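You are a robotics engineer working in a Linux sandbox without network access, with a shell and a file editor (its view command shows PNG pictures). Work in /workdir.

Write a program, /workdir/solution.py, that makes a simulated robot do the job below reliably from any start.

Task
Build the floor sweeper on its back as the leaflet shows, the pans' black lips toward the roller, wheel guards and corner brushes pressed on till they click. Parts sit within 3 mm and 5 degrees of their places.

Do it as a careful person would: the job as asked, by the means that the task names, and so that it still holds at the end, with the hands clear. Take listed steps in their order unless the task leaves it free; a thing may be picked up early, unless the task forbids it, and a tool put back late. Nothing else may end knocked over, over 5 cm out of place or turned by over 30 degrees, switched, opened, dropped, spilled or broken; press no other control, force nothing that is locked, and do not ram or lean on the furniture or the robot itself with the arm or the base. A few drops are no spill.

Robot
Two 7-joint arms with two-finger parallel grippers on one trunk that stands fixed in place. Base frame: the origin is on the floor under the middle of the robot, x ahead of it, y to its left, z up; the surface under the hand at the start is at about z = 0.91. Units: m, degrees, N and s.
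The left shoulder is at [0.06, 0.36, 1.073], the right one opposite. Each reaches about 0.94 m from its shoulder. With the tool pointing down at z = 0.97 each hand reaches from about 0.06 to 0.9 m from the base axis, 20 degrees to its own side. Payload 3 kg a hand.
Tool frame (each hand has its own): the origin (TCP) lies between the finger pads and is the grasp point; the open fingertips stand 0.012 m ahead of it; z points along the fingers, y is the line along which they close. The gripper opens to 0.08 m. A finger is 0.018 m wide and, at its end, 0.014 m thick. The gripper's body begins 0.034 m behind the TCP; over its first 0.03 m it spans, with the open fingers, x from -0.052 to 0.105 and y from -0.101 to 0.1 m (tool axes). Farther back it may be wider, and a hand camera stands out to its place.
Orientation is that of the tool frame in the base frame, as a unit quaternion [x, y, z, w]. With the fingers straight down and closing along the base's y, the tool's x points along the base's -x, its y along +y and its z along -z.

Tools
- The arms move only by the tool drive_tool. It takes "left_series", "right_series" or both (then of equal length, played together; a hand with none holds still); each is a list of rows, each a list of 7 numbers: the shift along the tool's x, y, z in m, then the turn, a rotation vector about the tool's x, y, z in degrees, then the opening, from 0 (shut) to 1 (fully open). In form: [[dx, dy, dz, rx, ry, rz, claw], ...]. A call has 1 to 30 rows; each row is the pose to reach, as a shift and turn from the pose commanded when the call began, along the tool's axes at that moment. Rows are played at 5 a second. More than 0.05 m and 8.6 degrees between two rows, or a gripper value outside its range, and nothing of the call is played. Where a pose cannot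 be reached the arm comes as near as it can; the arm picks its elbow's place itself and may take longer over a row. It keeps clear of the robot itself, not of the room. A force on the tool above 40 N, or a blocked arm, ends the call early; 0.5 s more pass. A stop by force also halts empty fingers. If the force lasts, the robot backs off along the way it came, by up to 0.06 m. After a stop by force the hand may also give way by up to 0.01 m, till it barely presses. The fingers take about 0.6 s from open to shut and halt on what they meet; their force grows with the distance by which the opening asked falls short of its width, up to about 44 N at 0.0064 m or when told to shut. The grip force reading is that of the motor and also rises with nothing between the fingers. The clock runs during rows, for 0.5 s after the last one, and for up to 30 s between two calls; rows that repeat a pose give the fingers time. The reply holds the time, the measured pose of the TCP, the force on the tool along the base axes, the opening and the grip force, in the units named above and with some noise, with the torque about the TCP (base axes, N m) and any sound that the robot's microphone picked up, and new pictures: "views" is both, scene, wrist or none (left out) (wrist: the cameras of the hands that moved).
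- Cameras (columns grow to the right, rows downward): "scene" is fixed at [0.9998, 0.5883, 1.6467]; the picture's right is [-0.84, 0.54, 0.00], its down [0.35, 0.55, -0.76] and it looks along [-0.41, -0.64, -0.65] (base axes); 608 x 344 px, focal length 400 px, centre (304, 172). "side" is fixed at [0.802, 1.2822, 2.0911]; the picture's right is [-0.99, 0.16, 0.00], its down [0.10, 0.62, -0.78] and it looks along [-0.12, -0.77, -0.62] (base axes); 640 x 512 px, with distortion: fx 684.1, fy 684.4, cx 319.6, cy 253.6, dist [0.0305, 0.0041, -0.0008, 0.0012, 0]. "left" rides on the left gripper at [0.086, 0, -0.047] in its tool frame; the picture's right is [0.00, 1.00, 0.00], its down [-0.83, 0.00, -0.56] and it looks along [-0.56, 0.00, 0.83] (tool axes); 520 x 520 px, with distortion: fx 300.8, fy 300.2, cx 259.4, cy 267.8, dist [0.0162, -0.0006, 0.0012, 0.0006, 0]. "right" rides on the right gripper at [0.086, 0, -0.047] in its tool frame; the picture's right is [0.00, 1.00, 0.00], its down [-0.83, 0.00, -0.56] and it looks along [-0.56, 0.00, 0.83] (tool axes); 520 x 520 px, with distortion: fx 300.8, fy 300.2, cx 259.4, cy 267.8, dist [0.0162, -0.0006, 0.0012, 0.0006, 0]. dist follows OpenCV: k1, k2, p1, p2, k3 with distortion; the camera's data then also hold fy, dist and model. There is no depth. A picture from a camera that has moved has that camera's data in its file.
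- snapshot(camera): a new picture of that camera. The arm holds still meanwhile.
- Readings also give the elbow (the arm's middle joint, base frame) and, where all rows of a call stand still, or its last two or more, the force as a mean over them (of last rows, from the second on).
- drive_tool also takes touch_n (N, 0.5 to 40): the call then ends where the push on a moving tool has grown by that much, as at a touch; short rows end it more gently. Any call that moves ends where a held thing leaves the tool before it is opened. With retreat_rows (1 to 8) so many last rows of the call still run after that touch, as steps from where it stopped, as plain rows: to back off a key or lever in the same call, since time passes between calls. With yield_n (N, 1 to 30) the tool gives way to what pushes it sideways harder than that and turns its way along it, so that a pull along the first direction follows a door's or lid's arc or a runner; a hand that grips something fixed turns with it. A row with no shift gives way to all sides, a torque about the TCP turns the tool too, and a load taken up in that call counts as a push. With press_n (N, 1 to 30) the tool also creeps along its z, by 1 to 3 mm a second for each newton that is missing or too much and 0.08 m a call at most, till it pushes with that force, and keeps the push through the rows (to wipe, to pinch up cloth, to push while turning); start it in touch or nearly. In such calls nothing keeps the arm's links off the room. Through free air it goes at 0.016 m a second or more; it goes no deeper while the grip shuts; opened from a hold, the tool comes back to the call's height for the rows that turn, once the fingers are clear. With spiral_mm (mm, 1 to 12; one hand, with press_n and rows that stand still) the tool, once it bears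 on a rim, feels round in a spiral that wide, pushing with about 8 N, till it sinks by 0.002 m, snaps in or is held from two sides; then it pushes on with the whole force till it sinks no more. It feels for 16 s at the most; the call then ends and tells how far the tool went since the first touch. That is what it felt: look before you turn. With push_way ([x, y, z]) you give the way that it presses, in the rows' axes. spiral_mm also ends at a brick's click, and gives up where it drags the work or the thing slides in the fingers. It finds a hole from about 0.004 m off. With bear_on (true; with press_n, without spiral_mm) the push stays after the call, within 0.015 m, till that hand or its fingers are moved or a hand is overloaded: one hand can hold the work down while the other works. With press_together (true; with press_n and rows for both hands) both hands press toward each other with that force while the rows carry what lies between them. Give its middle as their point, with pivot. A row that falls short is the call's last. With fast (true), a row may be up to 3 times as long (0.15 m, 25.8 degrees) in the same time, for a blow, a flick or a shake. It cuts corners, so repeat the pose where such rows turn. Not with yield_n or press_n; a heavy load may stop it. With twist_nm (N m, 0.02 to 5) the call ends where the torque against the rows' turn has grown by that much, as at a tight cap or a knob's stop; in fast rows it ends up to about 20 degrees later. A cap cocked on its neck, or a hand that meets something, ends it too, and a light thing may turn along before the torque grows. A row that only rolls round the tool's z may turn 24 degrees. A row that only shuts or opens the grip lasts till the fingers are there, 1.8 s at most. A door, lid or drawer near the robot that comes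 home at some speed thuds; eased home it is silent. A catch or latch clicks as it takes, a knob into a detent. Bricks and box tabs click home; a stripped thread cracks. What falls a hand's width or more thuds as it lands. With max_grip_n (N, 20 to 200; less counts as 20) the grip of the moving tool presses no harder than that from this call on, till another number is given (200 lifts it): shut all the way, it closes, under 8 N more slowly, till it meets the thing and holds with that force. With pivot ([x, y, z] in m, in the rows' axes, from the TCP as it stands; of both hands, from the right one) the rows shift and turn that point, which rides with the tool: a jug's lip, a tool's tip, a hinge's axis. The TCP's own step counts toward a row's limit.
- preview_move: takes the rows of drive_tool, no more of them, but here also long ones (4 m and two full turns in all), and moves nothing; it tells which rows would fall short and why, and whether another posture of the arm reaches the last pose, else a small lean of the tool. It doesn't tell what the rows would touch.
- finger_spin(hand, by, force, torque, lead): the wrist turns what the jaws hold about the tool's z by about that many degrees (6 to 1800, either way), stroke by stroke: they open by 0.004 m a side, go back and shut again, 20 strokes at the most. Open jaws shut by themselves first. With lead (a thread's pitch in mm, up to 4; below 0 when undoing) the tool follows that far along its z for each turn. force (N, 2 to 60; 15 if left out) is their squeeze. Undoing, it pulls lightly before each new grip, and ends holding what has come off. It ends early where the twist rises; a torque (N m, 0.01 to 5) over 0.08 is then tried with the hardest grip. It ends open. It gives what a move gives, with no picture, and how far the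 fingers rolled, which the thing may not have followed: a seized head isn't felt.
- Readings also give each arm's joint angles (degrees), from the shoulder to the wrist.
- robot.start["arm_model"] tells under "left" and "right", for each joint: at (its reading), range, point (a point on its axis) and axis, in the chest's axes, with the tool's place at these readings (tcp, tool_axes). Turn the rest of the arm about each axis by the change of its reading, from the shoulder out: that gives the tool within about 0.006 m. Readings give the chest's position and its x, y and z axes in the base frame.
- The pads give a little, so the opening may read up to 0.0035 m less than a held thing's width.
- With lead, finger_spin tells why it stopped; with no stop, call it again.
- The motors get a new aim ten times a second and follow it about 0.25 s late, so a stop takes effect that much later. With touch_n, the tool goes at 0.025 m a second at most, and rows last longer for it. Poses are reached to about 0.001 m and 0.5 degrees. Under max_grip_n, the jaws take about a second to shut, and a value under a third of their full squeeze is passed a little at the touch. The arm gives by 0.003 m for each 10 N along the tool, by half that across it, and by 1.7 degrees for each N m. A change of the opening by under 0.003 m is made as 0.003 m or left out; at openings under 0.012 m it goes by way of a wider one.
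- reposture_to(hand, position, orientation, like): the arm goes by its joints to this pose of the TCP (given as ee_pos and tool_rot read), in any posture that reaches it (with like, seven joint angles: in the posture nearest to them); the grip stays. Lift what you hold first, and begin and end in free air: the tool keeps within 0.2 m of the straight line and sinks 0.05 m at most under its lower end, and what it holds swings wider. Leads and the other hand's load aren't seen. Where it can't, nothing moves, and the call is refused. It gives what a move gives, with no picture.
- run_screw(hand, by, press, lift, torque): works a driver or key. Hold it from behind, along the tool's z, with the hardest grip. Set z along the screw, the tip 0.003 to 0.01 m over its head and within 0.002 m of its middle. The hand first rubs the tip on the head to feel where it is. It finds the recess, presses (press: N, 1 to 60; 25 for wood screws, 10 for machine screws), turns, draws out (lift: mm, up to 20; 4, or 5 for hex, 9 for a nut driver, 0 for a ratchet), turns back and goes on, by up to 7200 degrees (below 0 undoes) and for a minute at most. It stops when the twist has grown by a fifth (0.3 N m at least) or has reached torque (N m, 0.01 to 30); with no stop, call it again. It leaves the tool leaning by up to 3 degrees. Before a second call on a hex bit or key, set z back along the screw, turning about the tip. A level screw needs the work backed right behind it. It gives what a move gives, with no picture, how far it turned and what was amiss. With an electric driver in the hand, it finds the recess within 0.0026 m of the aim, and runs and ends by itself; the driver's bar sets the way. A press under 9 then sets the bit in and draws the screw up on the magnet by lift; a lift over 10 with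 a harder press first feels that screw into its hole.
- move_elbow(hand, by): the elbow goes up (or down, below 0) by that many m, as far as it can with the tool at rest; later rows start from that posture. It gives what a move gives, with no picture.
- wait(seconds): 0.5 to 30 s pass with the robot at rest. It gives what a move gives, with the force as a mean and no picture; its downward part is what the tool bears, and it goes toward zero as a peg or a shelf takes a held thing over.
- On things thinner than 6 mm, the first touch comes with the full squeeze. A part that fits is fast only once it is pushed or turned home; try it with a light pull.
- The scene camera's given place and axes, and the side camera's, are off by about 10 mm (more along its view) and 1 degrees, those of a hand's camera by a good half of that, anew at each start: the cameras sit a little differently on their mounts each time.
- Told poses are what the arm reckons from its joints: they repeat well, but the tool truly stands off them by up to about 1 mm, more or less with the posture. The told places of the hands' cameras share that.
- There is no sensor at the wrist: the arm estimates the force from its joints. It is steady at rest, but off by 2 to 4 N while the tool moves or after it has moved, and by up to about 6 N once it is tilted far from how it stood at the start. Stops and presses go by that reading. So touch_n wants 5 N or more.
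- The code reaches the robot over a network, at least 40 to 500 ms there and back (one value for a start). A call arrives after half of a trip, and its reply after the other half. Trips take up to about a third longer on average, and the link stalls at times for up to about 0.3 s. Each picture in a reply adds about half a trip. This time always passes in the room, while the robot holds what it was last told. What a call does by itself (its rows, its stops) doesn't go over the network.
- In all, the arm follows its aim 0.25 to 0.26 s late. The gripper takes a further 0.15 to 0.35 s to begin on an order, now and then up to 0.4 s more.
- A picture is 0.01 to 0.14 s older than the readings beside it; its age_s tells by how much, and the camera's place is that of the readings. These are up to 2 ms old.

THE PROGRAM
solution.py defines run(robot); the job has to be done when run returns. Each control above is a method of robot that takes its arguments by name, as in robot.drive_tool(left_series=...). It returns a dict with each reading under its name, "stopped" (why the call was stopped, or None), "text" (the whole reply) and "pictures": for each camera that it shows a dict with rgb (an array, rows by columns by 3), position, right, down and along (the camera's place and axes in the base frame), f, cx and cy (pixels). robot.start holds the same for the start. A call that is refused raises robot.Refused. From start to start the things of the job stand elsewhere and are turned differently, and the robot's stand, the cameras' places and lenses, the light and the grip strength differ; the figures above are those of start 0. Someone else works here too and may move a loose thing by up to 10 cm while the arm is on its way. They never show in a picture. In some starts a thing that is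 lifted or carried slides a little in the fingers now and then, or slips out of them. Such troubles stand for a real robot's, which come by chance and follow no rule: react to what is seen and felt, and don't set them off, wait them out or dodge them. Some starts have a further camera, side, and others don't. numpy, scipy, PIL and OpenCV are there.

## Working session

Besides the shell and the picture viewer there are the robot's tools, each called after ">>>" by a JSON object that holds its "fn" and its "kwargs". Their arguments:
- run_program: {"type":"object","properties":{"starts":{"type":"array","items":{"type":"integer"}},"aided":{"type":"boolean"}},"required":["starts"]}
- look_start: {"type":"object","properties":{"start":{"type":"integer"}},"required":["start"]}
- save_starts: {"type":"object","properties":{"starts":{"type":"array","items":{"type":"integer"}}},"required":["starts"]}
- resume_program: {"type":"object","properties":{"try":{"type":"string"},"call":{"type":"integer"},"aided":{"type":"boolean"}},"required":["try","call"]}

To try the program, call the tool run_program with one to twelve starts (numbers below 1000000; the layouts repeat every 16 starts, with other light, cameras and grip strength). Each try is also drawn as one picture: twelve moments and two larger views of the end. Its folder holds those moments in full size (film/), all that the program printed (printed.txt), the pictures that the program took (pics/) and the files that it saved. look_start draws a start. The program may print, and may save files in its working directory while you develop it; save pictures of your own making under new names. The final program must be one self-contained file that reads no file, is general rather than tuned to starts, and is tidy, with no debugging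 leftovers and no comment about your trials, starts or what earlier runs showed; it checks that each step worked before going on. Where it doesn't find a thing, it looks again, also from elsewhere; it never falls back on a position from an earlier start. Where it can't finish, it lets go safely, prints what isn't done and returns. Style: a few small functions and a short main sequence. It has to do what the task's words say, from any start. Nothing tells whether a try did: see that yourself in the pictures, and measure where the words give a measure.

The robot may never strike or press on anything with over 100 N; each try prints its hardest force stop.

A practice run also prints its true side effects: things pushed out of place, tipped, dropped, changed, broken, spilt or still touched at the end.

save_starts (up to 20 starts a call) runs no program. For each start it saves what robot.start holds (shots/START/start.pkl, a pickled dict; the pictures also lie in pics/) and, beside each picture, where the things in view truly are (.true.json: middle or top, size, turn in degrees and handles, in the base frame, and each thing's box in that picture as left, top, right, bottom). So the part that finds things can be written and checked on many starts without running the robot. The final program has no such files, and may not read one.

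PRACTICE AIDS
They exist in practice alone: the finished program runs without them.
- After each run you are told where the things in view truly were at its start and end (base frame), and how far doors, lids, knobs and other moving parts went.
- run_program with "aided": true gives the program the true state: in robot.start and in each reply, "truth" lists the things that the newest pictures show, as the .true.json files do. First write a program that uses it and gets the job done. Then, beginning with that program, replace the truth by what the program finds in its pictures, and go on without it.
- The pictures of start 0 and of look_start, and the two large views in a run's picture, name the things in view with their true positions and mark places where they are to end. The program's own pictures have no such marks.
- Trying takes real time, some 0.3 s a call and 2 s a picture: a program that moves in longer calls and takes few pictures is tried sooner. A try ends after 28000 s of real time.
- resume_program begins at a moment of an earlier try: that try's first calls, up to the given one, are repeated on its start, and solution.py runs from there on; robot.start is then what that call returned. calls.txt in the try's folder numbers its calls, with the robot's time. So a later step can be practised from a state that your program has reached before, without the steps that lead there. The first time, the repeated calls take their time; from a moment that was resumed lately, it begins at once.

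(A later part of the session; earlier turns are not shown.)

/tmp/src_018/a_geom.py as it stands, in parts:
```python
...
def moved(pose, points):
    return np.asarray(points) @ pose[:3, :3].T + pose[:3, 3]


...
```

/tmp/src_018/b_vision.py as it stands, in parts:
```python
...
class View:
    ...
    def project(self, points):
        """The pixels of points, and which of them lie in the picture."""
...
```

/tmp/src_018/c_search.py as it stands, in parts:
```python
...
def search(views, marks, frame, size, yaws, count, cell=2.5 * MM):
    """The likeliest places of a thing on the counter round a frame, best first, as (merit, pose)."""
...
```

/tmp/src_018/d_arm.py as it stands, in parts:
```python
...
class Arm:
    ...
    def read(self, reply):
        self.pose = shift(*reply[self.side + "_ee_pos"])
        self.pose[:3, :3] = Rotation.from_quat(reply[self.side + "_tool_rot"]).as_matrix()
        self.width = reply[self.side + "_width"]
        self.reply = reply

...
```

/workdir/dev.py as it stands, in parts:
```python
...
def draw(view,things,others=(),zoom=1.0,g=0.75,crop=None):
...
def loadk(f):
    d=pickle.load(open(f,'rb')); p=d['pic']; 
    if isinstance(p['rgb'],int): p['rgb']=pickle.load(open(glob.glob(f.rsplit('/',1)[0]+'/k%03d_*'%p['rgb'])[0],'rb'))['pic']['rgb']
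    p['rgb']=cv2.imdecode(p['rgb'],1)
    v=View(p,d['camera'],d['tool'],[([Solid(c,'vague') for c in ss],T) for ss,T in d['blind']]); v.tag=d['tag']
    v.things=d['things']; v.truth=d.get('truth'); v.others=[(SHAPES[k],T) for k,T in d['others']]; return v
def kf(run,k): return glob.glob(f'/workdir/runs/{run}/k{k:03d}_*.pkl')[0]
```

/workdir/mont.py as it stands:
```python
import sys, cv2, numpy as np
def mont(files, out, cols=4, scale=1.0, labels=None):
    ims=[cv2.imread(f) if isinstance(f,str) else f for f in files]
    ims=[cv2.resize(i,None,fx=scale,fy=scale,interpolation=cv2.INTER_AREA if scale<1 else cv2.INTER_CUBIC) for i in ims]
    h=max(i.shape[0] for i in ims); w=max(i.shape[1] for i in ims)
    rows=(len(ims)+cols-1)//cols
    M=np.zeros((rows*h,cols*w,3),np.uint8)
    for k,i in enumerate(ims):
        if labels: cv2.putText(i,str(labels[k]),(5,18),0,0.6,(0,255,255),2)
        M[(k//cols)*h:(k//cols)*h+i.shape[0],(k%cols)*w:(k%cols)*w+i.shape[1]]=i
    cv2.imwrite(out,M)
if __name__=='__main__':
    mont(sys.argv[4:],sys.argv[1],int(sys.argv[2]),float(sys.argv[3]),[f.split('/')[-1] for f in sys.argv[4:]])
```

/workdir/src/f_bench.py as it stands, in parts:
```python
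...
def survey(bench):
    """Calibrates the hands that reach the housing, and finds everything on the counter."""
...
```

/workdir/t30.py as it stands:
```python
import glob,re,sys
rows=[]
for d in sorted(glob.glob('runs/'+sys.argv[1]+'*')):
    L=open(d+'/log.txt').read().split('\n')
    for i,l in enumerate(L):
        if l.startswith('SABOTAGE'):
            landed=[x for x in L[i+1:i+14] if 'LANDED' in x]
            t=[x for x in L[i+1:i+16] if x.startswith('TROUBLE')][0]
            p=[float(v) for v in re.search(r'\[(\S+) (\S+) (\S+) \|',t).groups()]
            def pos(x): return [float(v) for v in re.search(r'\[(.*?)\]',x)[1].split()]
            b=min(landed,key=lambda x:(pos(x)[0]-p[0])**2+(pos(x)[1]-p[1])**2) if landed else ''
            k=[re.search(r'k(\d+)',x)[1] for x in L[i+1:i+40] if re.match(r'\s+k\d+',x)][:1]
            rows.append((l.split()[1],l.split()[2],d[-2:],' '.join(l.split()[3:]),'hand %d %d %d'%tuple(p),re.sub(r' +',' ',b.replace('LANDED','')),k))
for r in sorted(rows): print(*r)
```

```bash
cd /workdir; sed -i 's/L\[i+1:i+16\] if x.startswith/L[i+1:i+60] if x.startswith/' t30.py; python3 t30.py 019; grep -h -A2 'STOP.*left the tool' runs/019*/log.txt | grep -v '^left\|^clock' | cut -c1-200 | head
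```

```text
brush carry 48 2 14 hand 155 192 96  [105. 115. 44.] yaw 151.0 tilt 0 [0.942, 0.966] ['331']
brush carry 52 0 10 hand 145 67 93  [192. 90. 15.] yaw -19.0 tilt 77 [0.904, 0.947] ['337']
brush carry 52 2 5 hand 105 115 94  [ 63. 156. 12.] yaw 171.0 tilt 0 [0.91, 0.934] ['320']
brush carry 55 4 9 hand -104 114 95  [ -9. 114. 20.] yaw 44.0 tilt 146 [0.91, 0.95] ['227']
brush carry 56 1 12 hand 65 33 95  [104. 115. 44.] yaw -29.0 tilt 0 [0.942, 0.966] ['303']
brush carry 60 1 13 hand 77 45 94  [168. 127. 16.] yaw 44.0 tilt 77 [0.898, 0.952] ['271']
brush carry 60 3 10 hand -82 -38 95  [-60. 40. 51.] yaw 117.0 tilt 0 [0.949, 0.973] ['287']
brush carry 60 4 9 hand 106 -115 95  [315. -97. 15.] yaw 78.0 tilt 169 [0.909, 0.941] ['411']
brush carry 61 14 22 hand -58 -65 94  [-19. -32. 56.] yaw 53.0 tilt 23 [0.946, 0.985] ['429']
brush carry 61 9 12 hand -105 114 94  [-52. 155. 15.] yaw 158.0 tilt 77 [0.899, 0.952] ['361']
comb carry 55 2 9 hand -23 28 89  [-178. 62. 28.] yaw -136.0 tilt 39 [0.91, 0.966] ['29']
comb carry 56 7 10 hand -10 -1 96  [-29. 0. 29.] yaw -143.0 tilt 14 [0.914, 0.965] ['28']
comb carry 57 0 9 hand -121 31 92  [-267. 53. 4.] yaw -138.0 tilt 0 [0.91, 0.919] ['27']
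comb carry 59 4 9 hand 39 0 88  [-130. 24. 46.] yaw -131.0 tilt 90 [0.945, 0.966] ['30']
comb carry 61 5 10 hand 50 0 92  [-46. 37. 34.] yaw 52.0 tilt 88 [0.914, 0.975] ['30']
comb lift 48 2 8 hand -175 61 65  [-255. 62. 4.] yaw -135.0 tilt 0 [0.91, 0.919] ['25']
comb lift 54 5 8 hand -167 19 93  [-237. 25. 4.] yaw -141.0 tilt 0 [0.91, 0.919] ['22']
comb lift 60 3 9 hand -270 44 66  [-272. 43. 4.] yaw -87.0 tilt 0 [0.91, 0.919] ['21']
guard carry 48 0 10 hand 68 -36 92  [171. -59. 6.] yaw -135.0 tilt 0 [0.91, 0.924] ['269']
guard carry 51 2 6 hand 106 0 93  [144. -2. 17.] yaw -137.0 tilt 28 [0.91, 0.945] ['205']
guard carry 56 0 6 hand 143 -7 93  [184. -1. 7.] yaw 45.0 tilt 0 [0.91, 0.924] ['248']
guard carry 60 0 6 hand 143 -9 92  [167. -7. 7.] yaw -88.0 tilt 0 [0.91, 0.924] ['241']
guard carry 61 3 6 hand 105 0 92  [153. -6. 10.] yaw -137.0 tilt 7 [0.91, 0.93] ['278']
guard lift 55 5 8 hand 192 -40 92  [190. -39. 7.] yaw -136.0 tilt 0 [0.91, 0.924] ['198']
guard lift 60 4 8 hand 167 -8 94  [156. -9. 8.] yaw -85.0 tilt 0 [0.91, 0.924] ['255']
pan carry 48 11 22 hand -106 -82 124  [-207. -102. 23.] yaw 97.0 tilt 152 [0.899, 0.968] ['78']
pan carry 51 15 22 hand -65 -42 124  [-2. 58. 28.] yaw -137.0 tilt 0 [0.914, 0.962] ['68']
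pan carry 54 7 10 hand 0 58 125  [-10. 52. 53.] yaw -136.0 tilt 18 [0.914, 1.011] ['79']
pan carry 56 1 10 hand -114 -34 127  [-215. -49. 48.] yaw -142.0 tilt 90 [0.91, 1.006] ['159']
pan carry 57 3 9 hand -35 49 123  [-146. 23. 46.] yaw -124.0 tilt 16 [0.91, 1.002] ['60']
pan carry 59 2 9 hand -71 43 123  [-168. 17. 47.] yaw -125.0 tilt 29 [0.91, 1.003] ['101']
pan carry 61 0 10 hand -171 -32 122  [-263. 22. 23.] yaw -132.0 tilt 0 [0.91, 0.958] ['101']
pan carry 61 0 22 hand -224 20 123  [-251. 4. 23.] yaw -129.0 tilt 0 [0.91, 0.958] ['160']
pan lift 52 3 8 hand -252 -7 108  [-253. -4. 24.] yaw -71.0 tilt 0 [0.91, 0.958] ['52']
roller carry 48 5 10 hand 59 0 101  [-25. 39. 44.] yaw -123.0 tilt 16 [0.908, 1.001] ['55']
roller carry 54 3 9 hand 26 15 100  [-188. 53. 40.] yaw -102.0 tilt 51 [0.897, 1.003] ['40']
roller carry 55 5 10 hand 0 0 99  [-110. 180. 21.] yaw -113.0 tilt 60 [0.902, 0.959] ['51']
roller carry 60 2 10 hand -86 68 98  [-154. 138. 21.] yaw -79.0 tilt 25 [0.903, 0.958] ['39']
roller lift 51 4 8 hand -164 174 102  [-226. 182. 31.] yaw -140.0 tilt 5 [0.918, 0.962] ['38']
roller lift 52 5 8 hand -204 180 99  [-205. 182. 30.] yaw -94.0 tilt 11 [0.915, 0.964] ['33']
roller lift 56 2 8 hand -208 121 76  [-239. 128. 30.] yaw -137.0 tilt 33 [0.911, 0.969] ['84']
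roller lift 57 5 8 hand -238 118 102  [-269. 118. 31.] yaw -137.0 tilt 11 [0.915, 0.964] ['45']
roller lift 59 4 8 hand -235 140 100  [-236. 142. 30.] yaw -137.0 tilt 11 [0.916, 0.964] ['86']
roller lift 61 2 8 hand -236 106 73  [-251. 105. 29.] yaw -130.0 tilt 11 [0.916, 0.964] ['86']
wheel carry 48 18 22 hand 144 -32 120  [247. 1. 19.] yaw -136.0 tilt 93 [0.9, 0.96] ['172']
wheel carry 51 4 9 hand 104 -58 121  [105. 59. 32.] yaw -137.0 tilt 11 [0.914, 0.97] ['135']
wheel carry 52 11 14 hand -105 57 118  [-62. 61. 63.] yaw -91.0 tilt 11 [0.945, 1.002] ['82']
wheel carry 52 2 9 hand 178 64 119  [318. 56. 18.] yaw 77.0 tilt 84 [0.897, 0.959] ['246']
wheel carry 54 2 9 hand 173 81 121  [271. 113. 24.] yaw -139.0 tilt 11 [0.906, 0.962] ['118']
wheel carry 55 1 10 hand 221 35 118  [333. -25. 30.] yaw -136.0 tilt 11 [0.914, 0.97] ['101']
wheel carry 57 7 14 hand -28 59 121  [49. 61. 22.] yaw 23.0 tilt 104 [0.899, 0.965] ['226']
wheel carry 60 5 14 hand 47 36 120  [105. 59. 31.] yaw -90.0 tilt 11 [0.914, 0.97] ['104']
wheel carry 60 6 14 hand 8 61 119  [166. 61. 22.] yaw 16.0 tilt 94 [0.902, 0.962] ['75']
wheel carry 61 6 10 hand 105 58 120  [146. 129. 18.] yaw -95.0 tilt 112 [0.894, 0.962] ['187']
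wheel lift 51 3 8 hand 332 2 106  [332. 3. 31.] yaw -135.0 tilt 11 [0.914, 0.97] ['119']
wheel lift 54 5 8 hand 336 60 119  [337. 62. 31.] yaw -142.0 tilt 11 [0.914, 0.97] ['145']
wheel lift 59 4 8 hand 344 -113 119  [ 345. -113. 30.] yaw -134.0 tilt 11 [0.914, 0.97] ['171']
      STOP 229.3 stopped in row 7 (left hand): the held thing left the tool; the commanded pose is now the measured one
TROUBLE lifting the roller was stopped: stopped in row 7 (left hand): the held thing left the tool; the commanded pose is now the measured one [-204.0 182.7 84.6 | 2.39 179.38 14.01] 0.0221
   k40 find housing 0.93 [0.2 -0.1 -0.0 | 0.02 0.00 -0.02] T[-1 -1  0]
--
      STOP 797.0 stopped in row 13 (left hand): the held thing left the tool; the commanded pose is now the measured one
stuck [145.2 -11.1 0.3 | 0.06 0.23 -106.03] clock: 797.0
```

```bash
cd /workdir; for s in 51 57 59 61; do echo == $s; grep -m2 -A16 '^stuck.*' <(grep -A18 -B3 '^stuck' runs/019_start$s/log.txt | awk '/^stuck/{buf=""} {buf=buf"\n"$0} /TROUBLE.*fell short/{print buf}') | grep -v 'chest\|torque\|grip_force\|width\|^$\|views\|^--' | cut -c1-230 | head -14; done
```

```text
== 51
stuck [111.1 28.0 -32.0 | -0.73 -3.77 -26.89] clock: 969.5
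left_ee_pos: [0.536, -0.0951, 1.016]
left_tool_rot: [0.778, 0.627, -0.026, 0.018]
left_contact_force: [1.2, -0.1, 0.1]
left_joint angles: [163.7, -65.2, -91.4, 94.2, -63.6, 83.8, -25.5]
left_elbow: [0.359, 0.361, 1.2041]
left hand out of reach, approached as far as the arm can: row 1 (row 1: joint 1 at its end (1 is at the shoulder); short by 0.023 m and 5.0 degrees)
right_ee_pos: [0.1693, -0.6602, 1.0921]
right_tool_rot: [0.574, 0.819, 0.001, 0.001]
right_contact_force: [1.3, -1.3, -0.1]
right_joint angles: [-20.7, -57.8, -40.0, 152.0, -33.3, 80.3, 31.6]
stuck [14.3 2.9 71.1 | -14.10 -17.65 93.68] clock: 973.0
left_ee_pos: [0.5379, -0.0931, 1.0181]
left_tool_rot: [0.754, 0.656, -0.019, 0.018]
== 57
stuck [-12.7 -43.4 -5.0 | 0.01 0.03 -0.00] clock: 530.4
left_ee_pos: [0.1692, 0.6604, 1.0925]
left_tool_rot: [-0.573, 0.82, -0.001, 0.0]
left_contact_force: [1.4, 0.2, -2.1]
left_joint angles: [71.2, 51.5, -147.6, 152.8, 25.8, 75.5, -24.3]
left_elbow: [0.167, 0.1809, 1.3239]
right_ee_pos: [0.3439, 0.0551, 1.0804]
right_tool_rot: [0.821, -0.544, 0.145, 0.096]
right_contact_force: [1.9, -0.7, 0.0]
right_joint angles: [-17.1, 53.0, 102.6, 112.1, -56.7, 105.6, -15.6]
right_elbow: [0.315, -0.354, 1.277]
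stuck [16.3 -8.6 6.7 | -12.45 -7.66 44.26] clock: 1584.1
left_ee_pos: [0.7366, 0.1601, 1.0793]
left_tool_rot: [0.034, 0.994, 0.002, -0.103]
== 59
stuck [23.9 22.2 9.0 | 7.30 0.02 -19.54] clock: 770.1
left_ee_pos: [0.66, 0.0882, 1.0797]
left_tool_rot: [0.048, 0.984, 0.007, -0.174]
left_contact_force: [1.3, 0.2, -0.3]
left_joint angles: [164.0, -64.5, -94.5, 60.2, -51.7, 113.7, 43.5]
left_elbow: [0.359, 0.36, 1.2029]
left hand out of reach, approached as far as the arm can: row 1 (row 1: joint 1 at its end (1 is at the shoulder); short by 0.011 m and 7.0 degrees)
right_ee_pos: [0.1691, -0.6607, 1.0935]
right_tool_rot: [0.574, 0.819, 0.0, -0.001]
right_contact_force: [1.2, -0.3, 0.4]
right_joint angles: [-81.8, -43.9, 10.2, 153.9, 7.5, 69.8, -7.0]
stuck [16.1 2.6 6.0 | -3.23 -0.26 9.49] clock: 773.2
left_ee_pos: [0.6789, 0.0976, 1.0799]
left_tool_rot: [-0.048, 0.984, -0.01, -0.171]
== 61
stuck [21.5 13.5 8.9 | 3.81 -0.10 -9.91] clock: 1984.5
left_ee_pos: [0.6263, 0.0611, 1.079]
left_tool_rot: [0.158, 0.972, 0.026, -0.171]
left_contact_force: [-1.0, 1.6, -0.4]
left_joint angles: [164.0, -64.1, -92.1, 66.6, -53.2, 114.5, 37.0]
left_elbow: [0.357, 0.3601, 1.208]
left hand out of reach, approached as far as the arm can: row 1 (row 1: joint 1 at its end (1 is at the shoulder); short by 0.013 m and 5.0 degrees)
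right_ee_pos: [0.1697, -0.6608, 1.0924]
right_tool_rot: [0.573, 0.82, 0.001, -0.003]
right_contact_force: [-0.7, -0.8, -0.7]
right_joint angles: [-43.1, -46.7, -23.0, 153.3, -17.5, 72.1, 16.2]
```

```bash
cd /workdir; python3 - <<'EOF'
import pickle,numpy as np
s=pickle.load(open('shots/0/start.pkl','rb'))
for side in ('left','right'):
    m=s['arm_model'][side]; print(side, m['at'], m['range']); print(np.round(m['point'],4).tolist()); print(np.round(m['axis'],3).tolist())
EOF
grep -B12 -A6 'STOP 797' runs/019_start61/log.txt | cut -c1-200; grep -B6 -A3 'STOP.*left the tool' runs/015_start7/log.txt | cut -c1-200
```

```text
left [20.89, 4.3, 4.95, 88.04, -0.38, 87.67, 25.87] [[-164.0, 164.0], [-99.0, 99.0], [-164.0, 164.0], [6.0, 174.0], [-164.0, 164.0], [-33.0, 179.0], [-209.0, 119.0]]
[[0.06, 0.36, 0.0], [0.06, 0.36, 0.0], [0.0821, 0.3516, 0.3151], [0.1562, 0.3157, 0.3089], [0.5047, 0.1475, 0.3758], [0.5047, 0.1475, 0.3758], [0.584, 0.1091, 0.2688]]
[[0.0, 0.0, -1.0], [0.356, 0.934, 0.0], [-0.07, 0.027, -0.997], [0.436, 0.9, -0.006], [-0.899, 0.436, 0.04], [0.436, 0.9, 0.0], [-0.0, -0.0, 1.0]]
right [-1.38, -11.38, -0.99, 118.95, -0.21, 72.41, -2.32] [[-164.0, 164.0], [-99.0, 99.0], [-164.0, 164.0], [6.0, 174.0], [-164.0, 164.0], [-33.0, 179.0], [-209.0, 119.0]]
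[[0.06, -0.36, 0.0], [0.06, -0.36, 0.0], [-0.0023, -0.3585, 0.3098], [0.0785, -0.3619, 0.3261], [0.4691, -0.3778, 0.2888], [0.4691, -0.3778, 0.2888], [0.5571, -0.3813, 0.1818]]
[[0.0, 0.0, 1.0], [0.024, 1.0, 0.0], [-0.197, 0.005, 0.98], [0.041, 0.999, 0.003], [0.953, -0.038, -0.302], [0.04, 0.999, -0.0], [0.0, -0.0, -1.0]]
   k148 find housing 0.92 [-0.5 -1.7 -0.4 | -0.06 0.08 -0.36] T[2 1 0]
review brush 0.8927 [-0.7 0.6 -0.0 | 0.00 0.01 0.00]
in seat? pan 0.0461
in seat? pan 0.037
views 3 [('leaflet', '[59.8 256.3 -0.1 | -0.07 -0.23 -1.28]'), ('bottle', '[-258.8 323.4 -1.4 | -0.07 -0.23 -1.28]'), ('rack', '[350.0 59.2 1.5 | 0.18 -0.50 -84.96]'), ('wheel', '[340.1 171.9 33.4 | 0
plan pan left 1.1143 [0.0 0.0 0.0 | 0.00 0.00 0.00] [0.0 0.0 49.5 | -180.00 0.00 0.00] [0.0 -58.5 4.0 | 0.00 0.00 180.00] 0
   k152 locate pan 0.83 [-1.2 -0.3 -0.4 | -0.02 -0.02 0.51] T[ 2  1 -1]
reached [-0.3 -0.1 -0.6 | 0.03 -0.11 0.18] False
gripped pan 0.0073 28.9 [-0.3 -0.0 -0.8 | 0.03 -0.11 0.18]
   k153 hold pan 0.73 [1.1 -0.9 0.1 | 0.02 0.11 0.61] T[ 2  0 -1]
   k154 hold pan 0.80 [1.0 -1.2 -0.2 | 0.03 0.16 0.65] T[ 2  0 -1]
   k155 hold pan 0.83 [1.2 -1.8 -1.6 | 0.01 -0.01 0.60] T[2 1 1]
      STOP 797.0 stopped in row 13 (left hand): the held thing left the tool; the commanded pose is now the measured one
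stuck [145.2 -11.1 0.3 | 0.06 0.23 -106.03] clock: 797.0
left_ee_pos: [0.657, 0.1977, 1.0346]
left_tool_rot: [0.25, 0.968, 0.002, 0.0]
left_contact_force: [0.1, 1.4, -0.2]
left_torque: [0.03, -0.08, -0.03]
left_width: 0.0
   k164 place housing 0.65 n143 [0.7 0.9 0.8 0.8] [-5.1 3.0 0.1 | 0.06 0.04 0.31] T[ 0 -1 -1]
down [0.2 -0.5 26.1 | -0.04 -0.13 -0.28] [-0.13, 0.24, -0.22]
      SPIRAL ['the right tool went since the first touch: [0.0007, 0.0011, -0.0001]']
spiral [1.2 -0.1 25.8 | -0.35 0.00 0.49] 0.0315
TROUBLE the guard does not go in [105.0 -0.4 84.8 | -179.67 -0.46 0.04] 0.0315
still held guard 0.0315
      STOP 854.1 stopped in row 9 (right hand): the held thing left the tool; the commanded pose is now the measured one
views 2 [('leaflet', '[113.3 246.0 -0.7 | -0.21 -0.37 -0.55]'), ('bottle', '[-193.4 310.6 -2.9 | -0.22 -0.37 1.45]'), ('comb', '[-0.0 0.0 4.0 | 0.00 0.00 180.00]'), ('cradle', '[-187.7 157.2 -2.4 | -0
   rack 0.78/0.88(390,9) 0.49/0.65(389,-6) 0.42/0.56(390,38) 0.40/0.62(389,-38) 0.34/0.52(391,69)
   guard 0.69/0.72(244,-41) 0.60/0.67(319,-3) 0.20/0.42(243,-67) 0.17/0.35(244,-16) 0.13/0.27(319,-28) 0.12/0.27(321,22)
```

```bash
cd /workdir; cat dev.py | head -60; cat sh2.py; cat t23.py | head -30; ls runs/019_start48 | head -50 | tr '\n' ' '; du -sh runs; df -h /workdir | tail -1
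```

```text
import glob,json,pickle,cv2,numpy as np,time
from mont import mont
exec(''.join(open(f).read() for f in sorted(glob.glob('/workdir/src/[a-y]_*.py'))))
def loadpic(f):
    p=json.load(open(f[:-4]+'.json')); p['rgb']=cv2.imread(f)[...,::-1].copy(); return p
def draw(view,things,others=(),zoom=1.0,g=0.75,crop=None):
    im=(np.clip(view.image[...,::-1]*0.8,0,1)**g*255).astype(np.uint8)
    im=cv2.resize(im,None,fx=zoom,fy=zoom,interpolation=cv2.INTER_CUBIC); allp=[]
    for s,T in things:
        E=outline(view,s,T,[o for o in things if o[1] is not T]+list(others)); pts=E.points
        if not len(pts): continue
        f,a,c=find_edges(view,E,T,3); px=view.project(moved(T,pts))[0]; m=abs(((f-px)*a).sum(1)); allp.append(px)
        for p,mm,cc in zip(px,m,c):
            cv2.circle(im,tuple(int(round(((q+.5)*zoom-.5)*16)) for q in p),16,(0,255,0) if mm<1.0 and cc>.5 else (0,255,255) if mm<1.5 and cc>.3 else (255,0,255),-1,cv2.LINE_AA,4)
    if crop and allp:
        c=(np.vstack(allp).mean(0)*zoom).astype(int); c=np.clip(c,crop//2,np.array(im.shape[1::-1])-crop//2); im=im[c[1]-crop//2:c[1]+crop//2,c[0]-crop//2:c[0]+crop//2]
    return np.ascontiguousarray(im)
def fmt(T):
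    s=to_steps(T); return '[%.1f %.1f %.1f | %.2f %.2f %.2f]'%(*s[:3]*1000,*s[3:])
def truth(i):
    th={}
    for c in ('scene','side','left','right'):
        for f in glob.glob(f'/workdir/shots/{i%16}/pics/000_{c}.true.json'):
            for t in json.load(open(f))['things']: th[(t['name'],tuple(t['centre']))]=t
    o={}
    for t in th.values():
        k=t['name'].split()[-1]; o.setdefault(k,[]).append(shift(*t['centre'][:2],0.91)@turn(z=t['yaw']))
    return o
def loadk(f):
    d=pickle.load(open(f,'rb')); p=d['pic']; 
    if isinstance(p['rgb'],int): p['rgb']=pickle.load(open(glob.glob(f.rsplit('/',1)[0]+'/k%03d_*'%p['rgb'])[0],'rb'))['pic']['rgb']
    p['rgb']=cv2.imdecode(p['rgb'],1)
    v=View(p,d['camera'],d['tool'],[([Solid(c,'vague') for c in ss],T) for ss,T in d['blind']]); v.tag=d['tag']
    v.things=d['things']; v.truth=d.get('truth'); v.others=[(SHAPES[k],T) for k,T in d['others']]; return v
def kf(run,k): return glob.glob(f'/workdir/runs/{run}/k{k:03d}_*.pkl')[0]
from dev import *
import sys
# sh2.py cols zoom run:k[g] ...   (g: draw the guess, n: draw nothing)
cols,zoom=int(sys.argv[1]),float(sys.argv[2]); ims=[];L=[]
for a in sys.argv[3:]:
    if ':' in a: run,a=a.split(':')
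    f=kf(run,int(a.rstrip('gn'))); v=loadk(f); th=[] if a[-1]=='n' else v.things if 'survey' in f else [v.things[a[-1]=='g']]
    ims.append(draw(v,[(SHAPES[k],T) for k,T in th],v.others,zoom,g=.55,crop=520 if zoom>1 and th else None)); L.append(f.split('/')[-1][:-4]+a[-1]*a[-1].isalpha())
mont(ims,'v/a.png',cols,1,L)
from dev import *
import sys,dev; dev.note=lambda *a:None
class R: pass
def state(run):
    s=int(run.split('start')[1]); f=sorted(glob.glob(f'runs/{run}/k*survey.pkl'))[-1]; th=pickle.load(open(f,'rb'))['things']
    r=R(); r.start=pickle.load(open(f'shots/{s%16}/start.pkl','rb')); b=Bench(r); b.housing.pose=th[0][1]; b.things+=[Thing(k,T) for k,T in th[1:]]; return b
if __name__=='__main__':
    b=state('017_start21'); H=b.housing.pose; c=b.all('comb')[0]
    for t in b.things: print(t.kind,fmt(inverse(H)@t.pose)) if t.kind in('comb','leaflet','bottle','roller') else 0
    for drop in ([],['bottle'],['leaflet'],['roller','cradle'],['bottle','leaflet']):
        rel=b.relief(c,*[t for t in b.things if t.kind in drop])
        for tg in (KINDS['comb'].seats,LEDGES):
            P=plan(b,c,tg,rel); print(drop,len(tg),round(P.cost,1),P.arm and (P.arm.side,fmt(P.grasp),fmt(P.twin)))
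    fs=sorted(glob.glob('runs/017_start21/k*survey.pkl'))[:26]; ims=[]
    for f in fs:
        v=loadk(f)
        if v.project(at(b.all('bottle')[0].pose)+(0,0,.05))[1]:
            im=draw(v,[])
            for t in b.all('bottle')+b.all('leaflet'):
                for p in v.project(moved(t.pose,SHAPES[t.kind][0].edges[:,:3]))[0]: cv2.circle(im,tuple(int(q) for q in np.clip(p,-999,999)),1,(255,0,255),-1)
            ims.append(im)
    mont(ims[:4],'v/a.png',4,1)
calls.txt film film.png k000_survey.pkl k001_survey.pkl k002_survey.pkl k003_survey.pkl k004_survey.pkl k005_survey.pkl k006_survey.pkl k007_survey.pkl k008_survey.pkl k009_survey.pkl k010_survey.pkl k011_survey.pkl k012_survey.pkl k013_survey.pkl k014_survey.pkl k015_survey.pkl k016_survey.pkl k017_survey.pkl k018_survey.pkl k019_survey.pkl k020_survey.pkl k021_survey.pkl k022_survey.pkl k023_survey.pkl k024_locate_comb.pkl k025_find_housing.pkl k026_find_housing.pkl k027_survey.pkl k028_survey.pkl k029_survey.pkl k030_locate_comb.pkl k031_locate_comb.pkl k032_hold_comb.pkl k033_hold_comb.pkl k034_hold_comb.pkl k035_hold_comb.pkl k036_hold_comb.pkl k037_hold_comb.pkl k038_foll_housing.pkl k039_locate_comb.pkl k040_hold_comb.pkl k041_hold_comb.pkl k042_hold_comb.pkl k043_hold_comb.pkl k044_hold_comb.pkl k045_hold_comb.pkl k046_foll_housing.pkl 4.4G	runs
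/dev/vda        252G  5.9G   76G   8% /
```

```bash
cd /workdir; export OMP_NUM_THREADS=1; cat > fallen.py <<'EOF'
from dev import *
import re,sys,dev; dev.note=lambda *a:None
def cases(run):
    """(name, kind, truth centre in base, tilt, yaw, survey files, bench things before, hand pose text)"""
    out=[]
    for d in sorted(glob.glob('runs/'+run+'*')):
        L=open(d+'/log.txt').read().split('\n'); sv=sorted(int(f.split('/k')[1][:3]) for f in glob.glob(d+'/k*survey.pkl'))
        for i,l in enumerate(L):
            if l.startswith('SABOTAGE') and l.split()[2]=='carry':
                landed=[x for x in L[i+1:i+14] if 'LANDED' in x]
                t=[x for x in L[i+1:i+60] if x.startswith('TROUBLE')][0]
                p=[float(v) for v in re.search(r'\[(\S+) (\S+) (\S+) \| (\S+) (\S+) (\S+)\]',t).groups()]
                pos=lambda x:[float(v) for v in re.search(r'\[(.*?)\]',x)[1].split()]
                b=min(landed,key=lambda x:(pos(x)[0]-p[0])**2+(pos(x)[1]-p[1])**2)
                k=int([re.search(r'k(\d+)',x)[1] for x in L[i+1:i+80] if re.match(r'\s+k\d+',x)][0])
                ks=[min(s for s in sv if s>k)]
                while ks[-1]+1 in sv and len(ks)<3: ks.append(ks[-1]+1)
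                out.append(dict(run=d[5:],kind=l.split()[1],pos=np.array(pos(b))/1000,tilt=float(re.search(r'tilt (\S+)',b)[1]),yaw=float(re.search(r'yaw (\S+)',b)[1]),ks=ks,hand=p))
    return sorted(out,key=lambda c:c['kind'])
if __name__=='__main__':
    ims=[];L=[]
    for c in cases(sys.argv[1]):
        vs=[loadk(kf(c['run'],k)) for k in c['ks']]; H=vs[0].things[0][1]; P=moved(H,c['pos'])
        v=min(vs,key=lambda v:np.linalg.norm(v.project(P)[0]-(260,200))); px=np.clip(v.project(P)[0].astype(int),110,410)
        r=110 if c['kind'] in('wheel','brush') else 110
        im=draw(v,[],g=.55); r=60 if c['kind'] in('wheel','brush') else 110
        if r==60: px=np.clip(v.project(P)[0].astype(int),60,460)
        ims.append(cv2.resize(im[px[1]-r:px[1]+r,px[0]-r:px[0]+r],(200,200))); L.append('%s %s k%d t%d'%(c['kind'],c['run'][-2:],c['ks'][0],c['tilt']))
    mont(ims,'v/a.png',7,1,L)
EOF
python3 fallen.py 019
```

```text
(no output)
```

View /workdir/v/a.png

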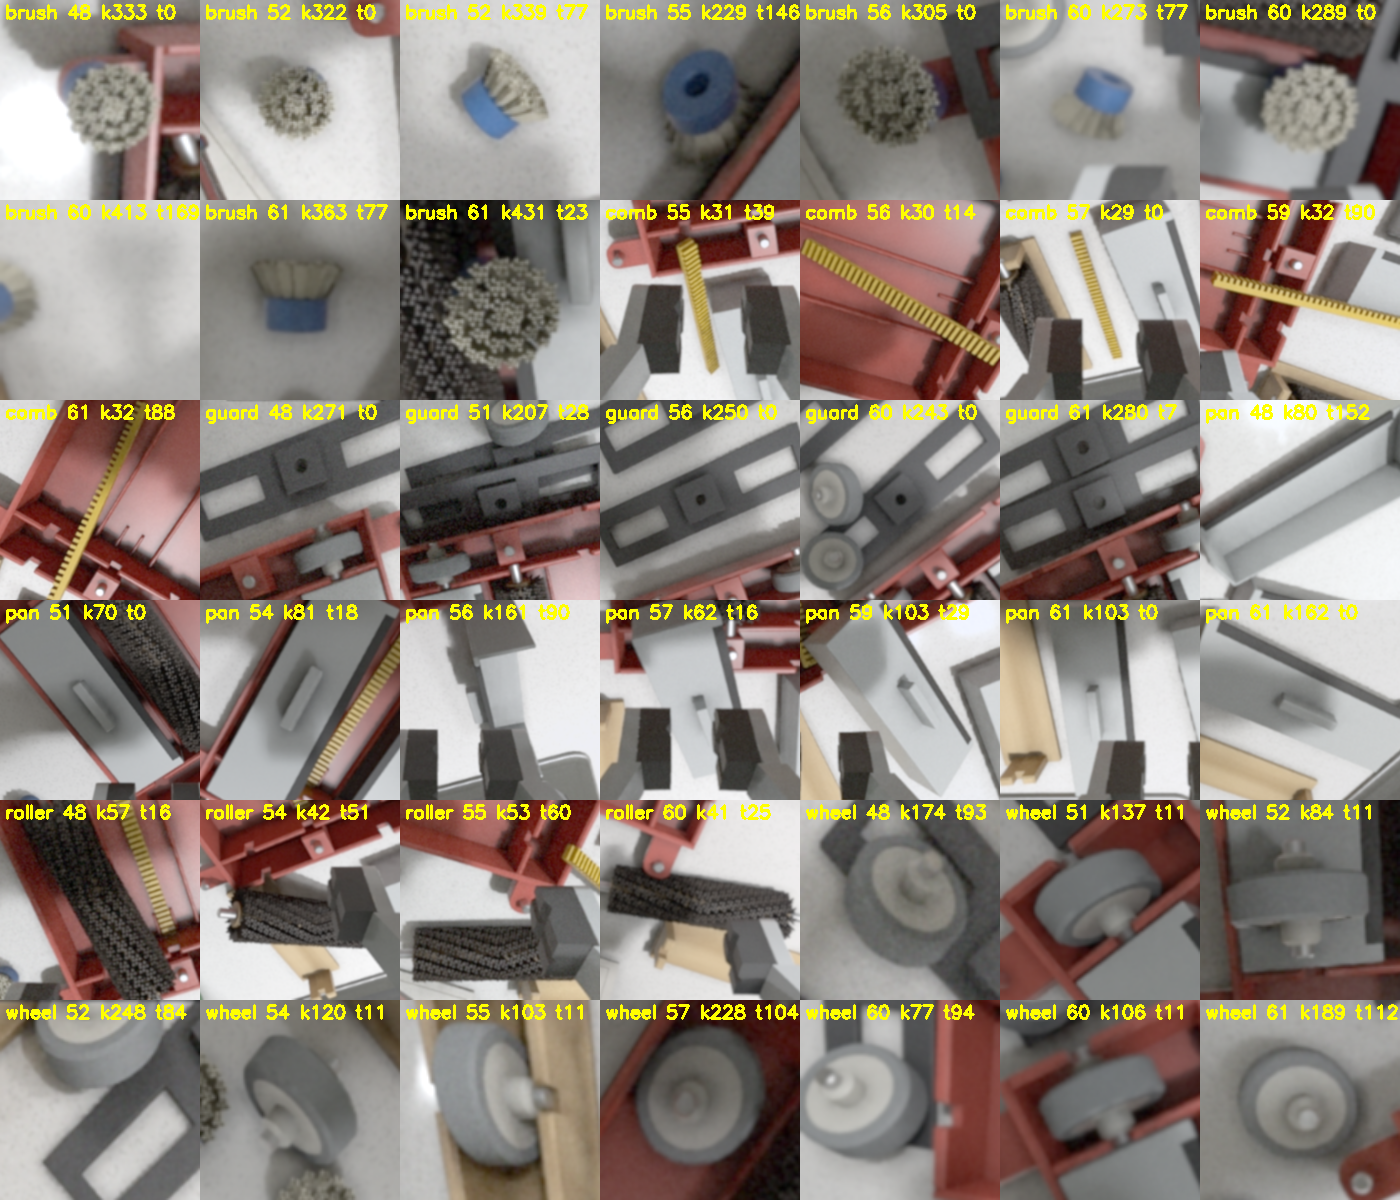

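```bash
cd /workdir; export OMP_NUM_THREADS=1; python3 lg.py 019_start61/ | grep -n -A16 'STOP 797' | cut -c1-170; python3 sh2.py 4 0.65 019_start61:153n 156n 157n 158n 159n 160n 161n 162n
```

```text
170:      STOP 797.0 stopped in row 13 (left hand): the held thing left the tool; the commanded pose is now the measured one
171-stuck [145.2 -11.1 0.3 | 0.06 0.23 -106.03] clock: 797.0
172-stopped in row 13 (left hand): the held thing left the tool; the commanded pose is now the measured one
173-TROUBLE the left arm was stopped on its way: stopped in row 13 (left hand): the held thing left the tool; the commanded pose is now the measured one [-145.2 -69.6 124
174-GAVE UP pan
175-      HEARD thud, thud
176-plan pan left 1.0051 [0 0 0 | 0 0 0] [0 0 49.5 | -180.00 0 0] [0 -58.5 4.0 | 0 0 180.00] 0
177-  k156 locate .78 [0.3 1.1 0.2 | -0.03 0.24 0.59] T[2 2 0]
178-reached [0.1 0.1 0.1 | 0.16 0.04 0.16] False
179-gripped pan 0.0073 29.2 [0.1 0.2 -0.3 | 0.16 0.04 0.16]
180-  k157 hold .85/.63/.67 [1.4 -1.8 -0.3 | 0.06 0.14 0.22] T[2 2 0]
181-SABOTAGE pan carry 0 22
182-   LANDED [-168. -570. -881.] yaw 101.0 tilt 90 [0.0, 0.057]
183-   LANDED [-251.    4.   23.] yaw -129.0 tilt 0 [0.91, 0.958]
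184-stuck [223.8 79.0 1.0 | 0.52 -0.26 -161.92] clock: 819.5
185-TROUBLE the left arm was stopped on its way: the held thing left the tool [-224.1 20.5 123.5 | -177.59 28.25 -0.50] 0.0
186-  k160 find .89/.89 [0 0.2 -0.1 | -0.05 0.07 -0.01] T[2 1 0]
```

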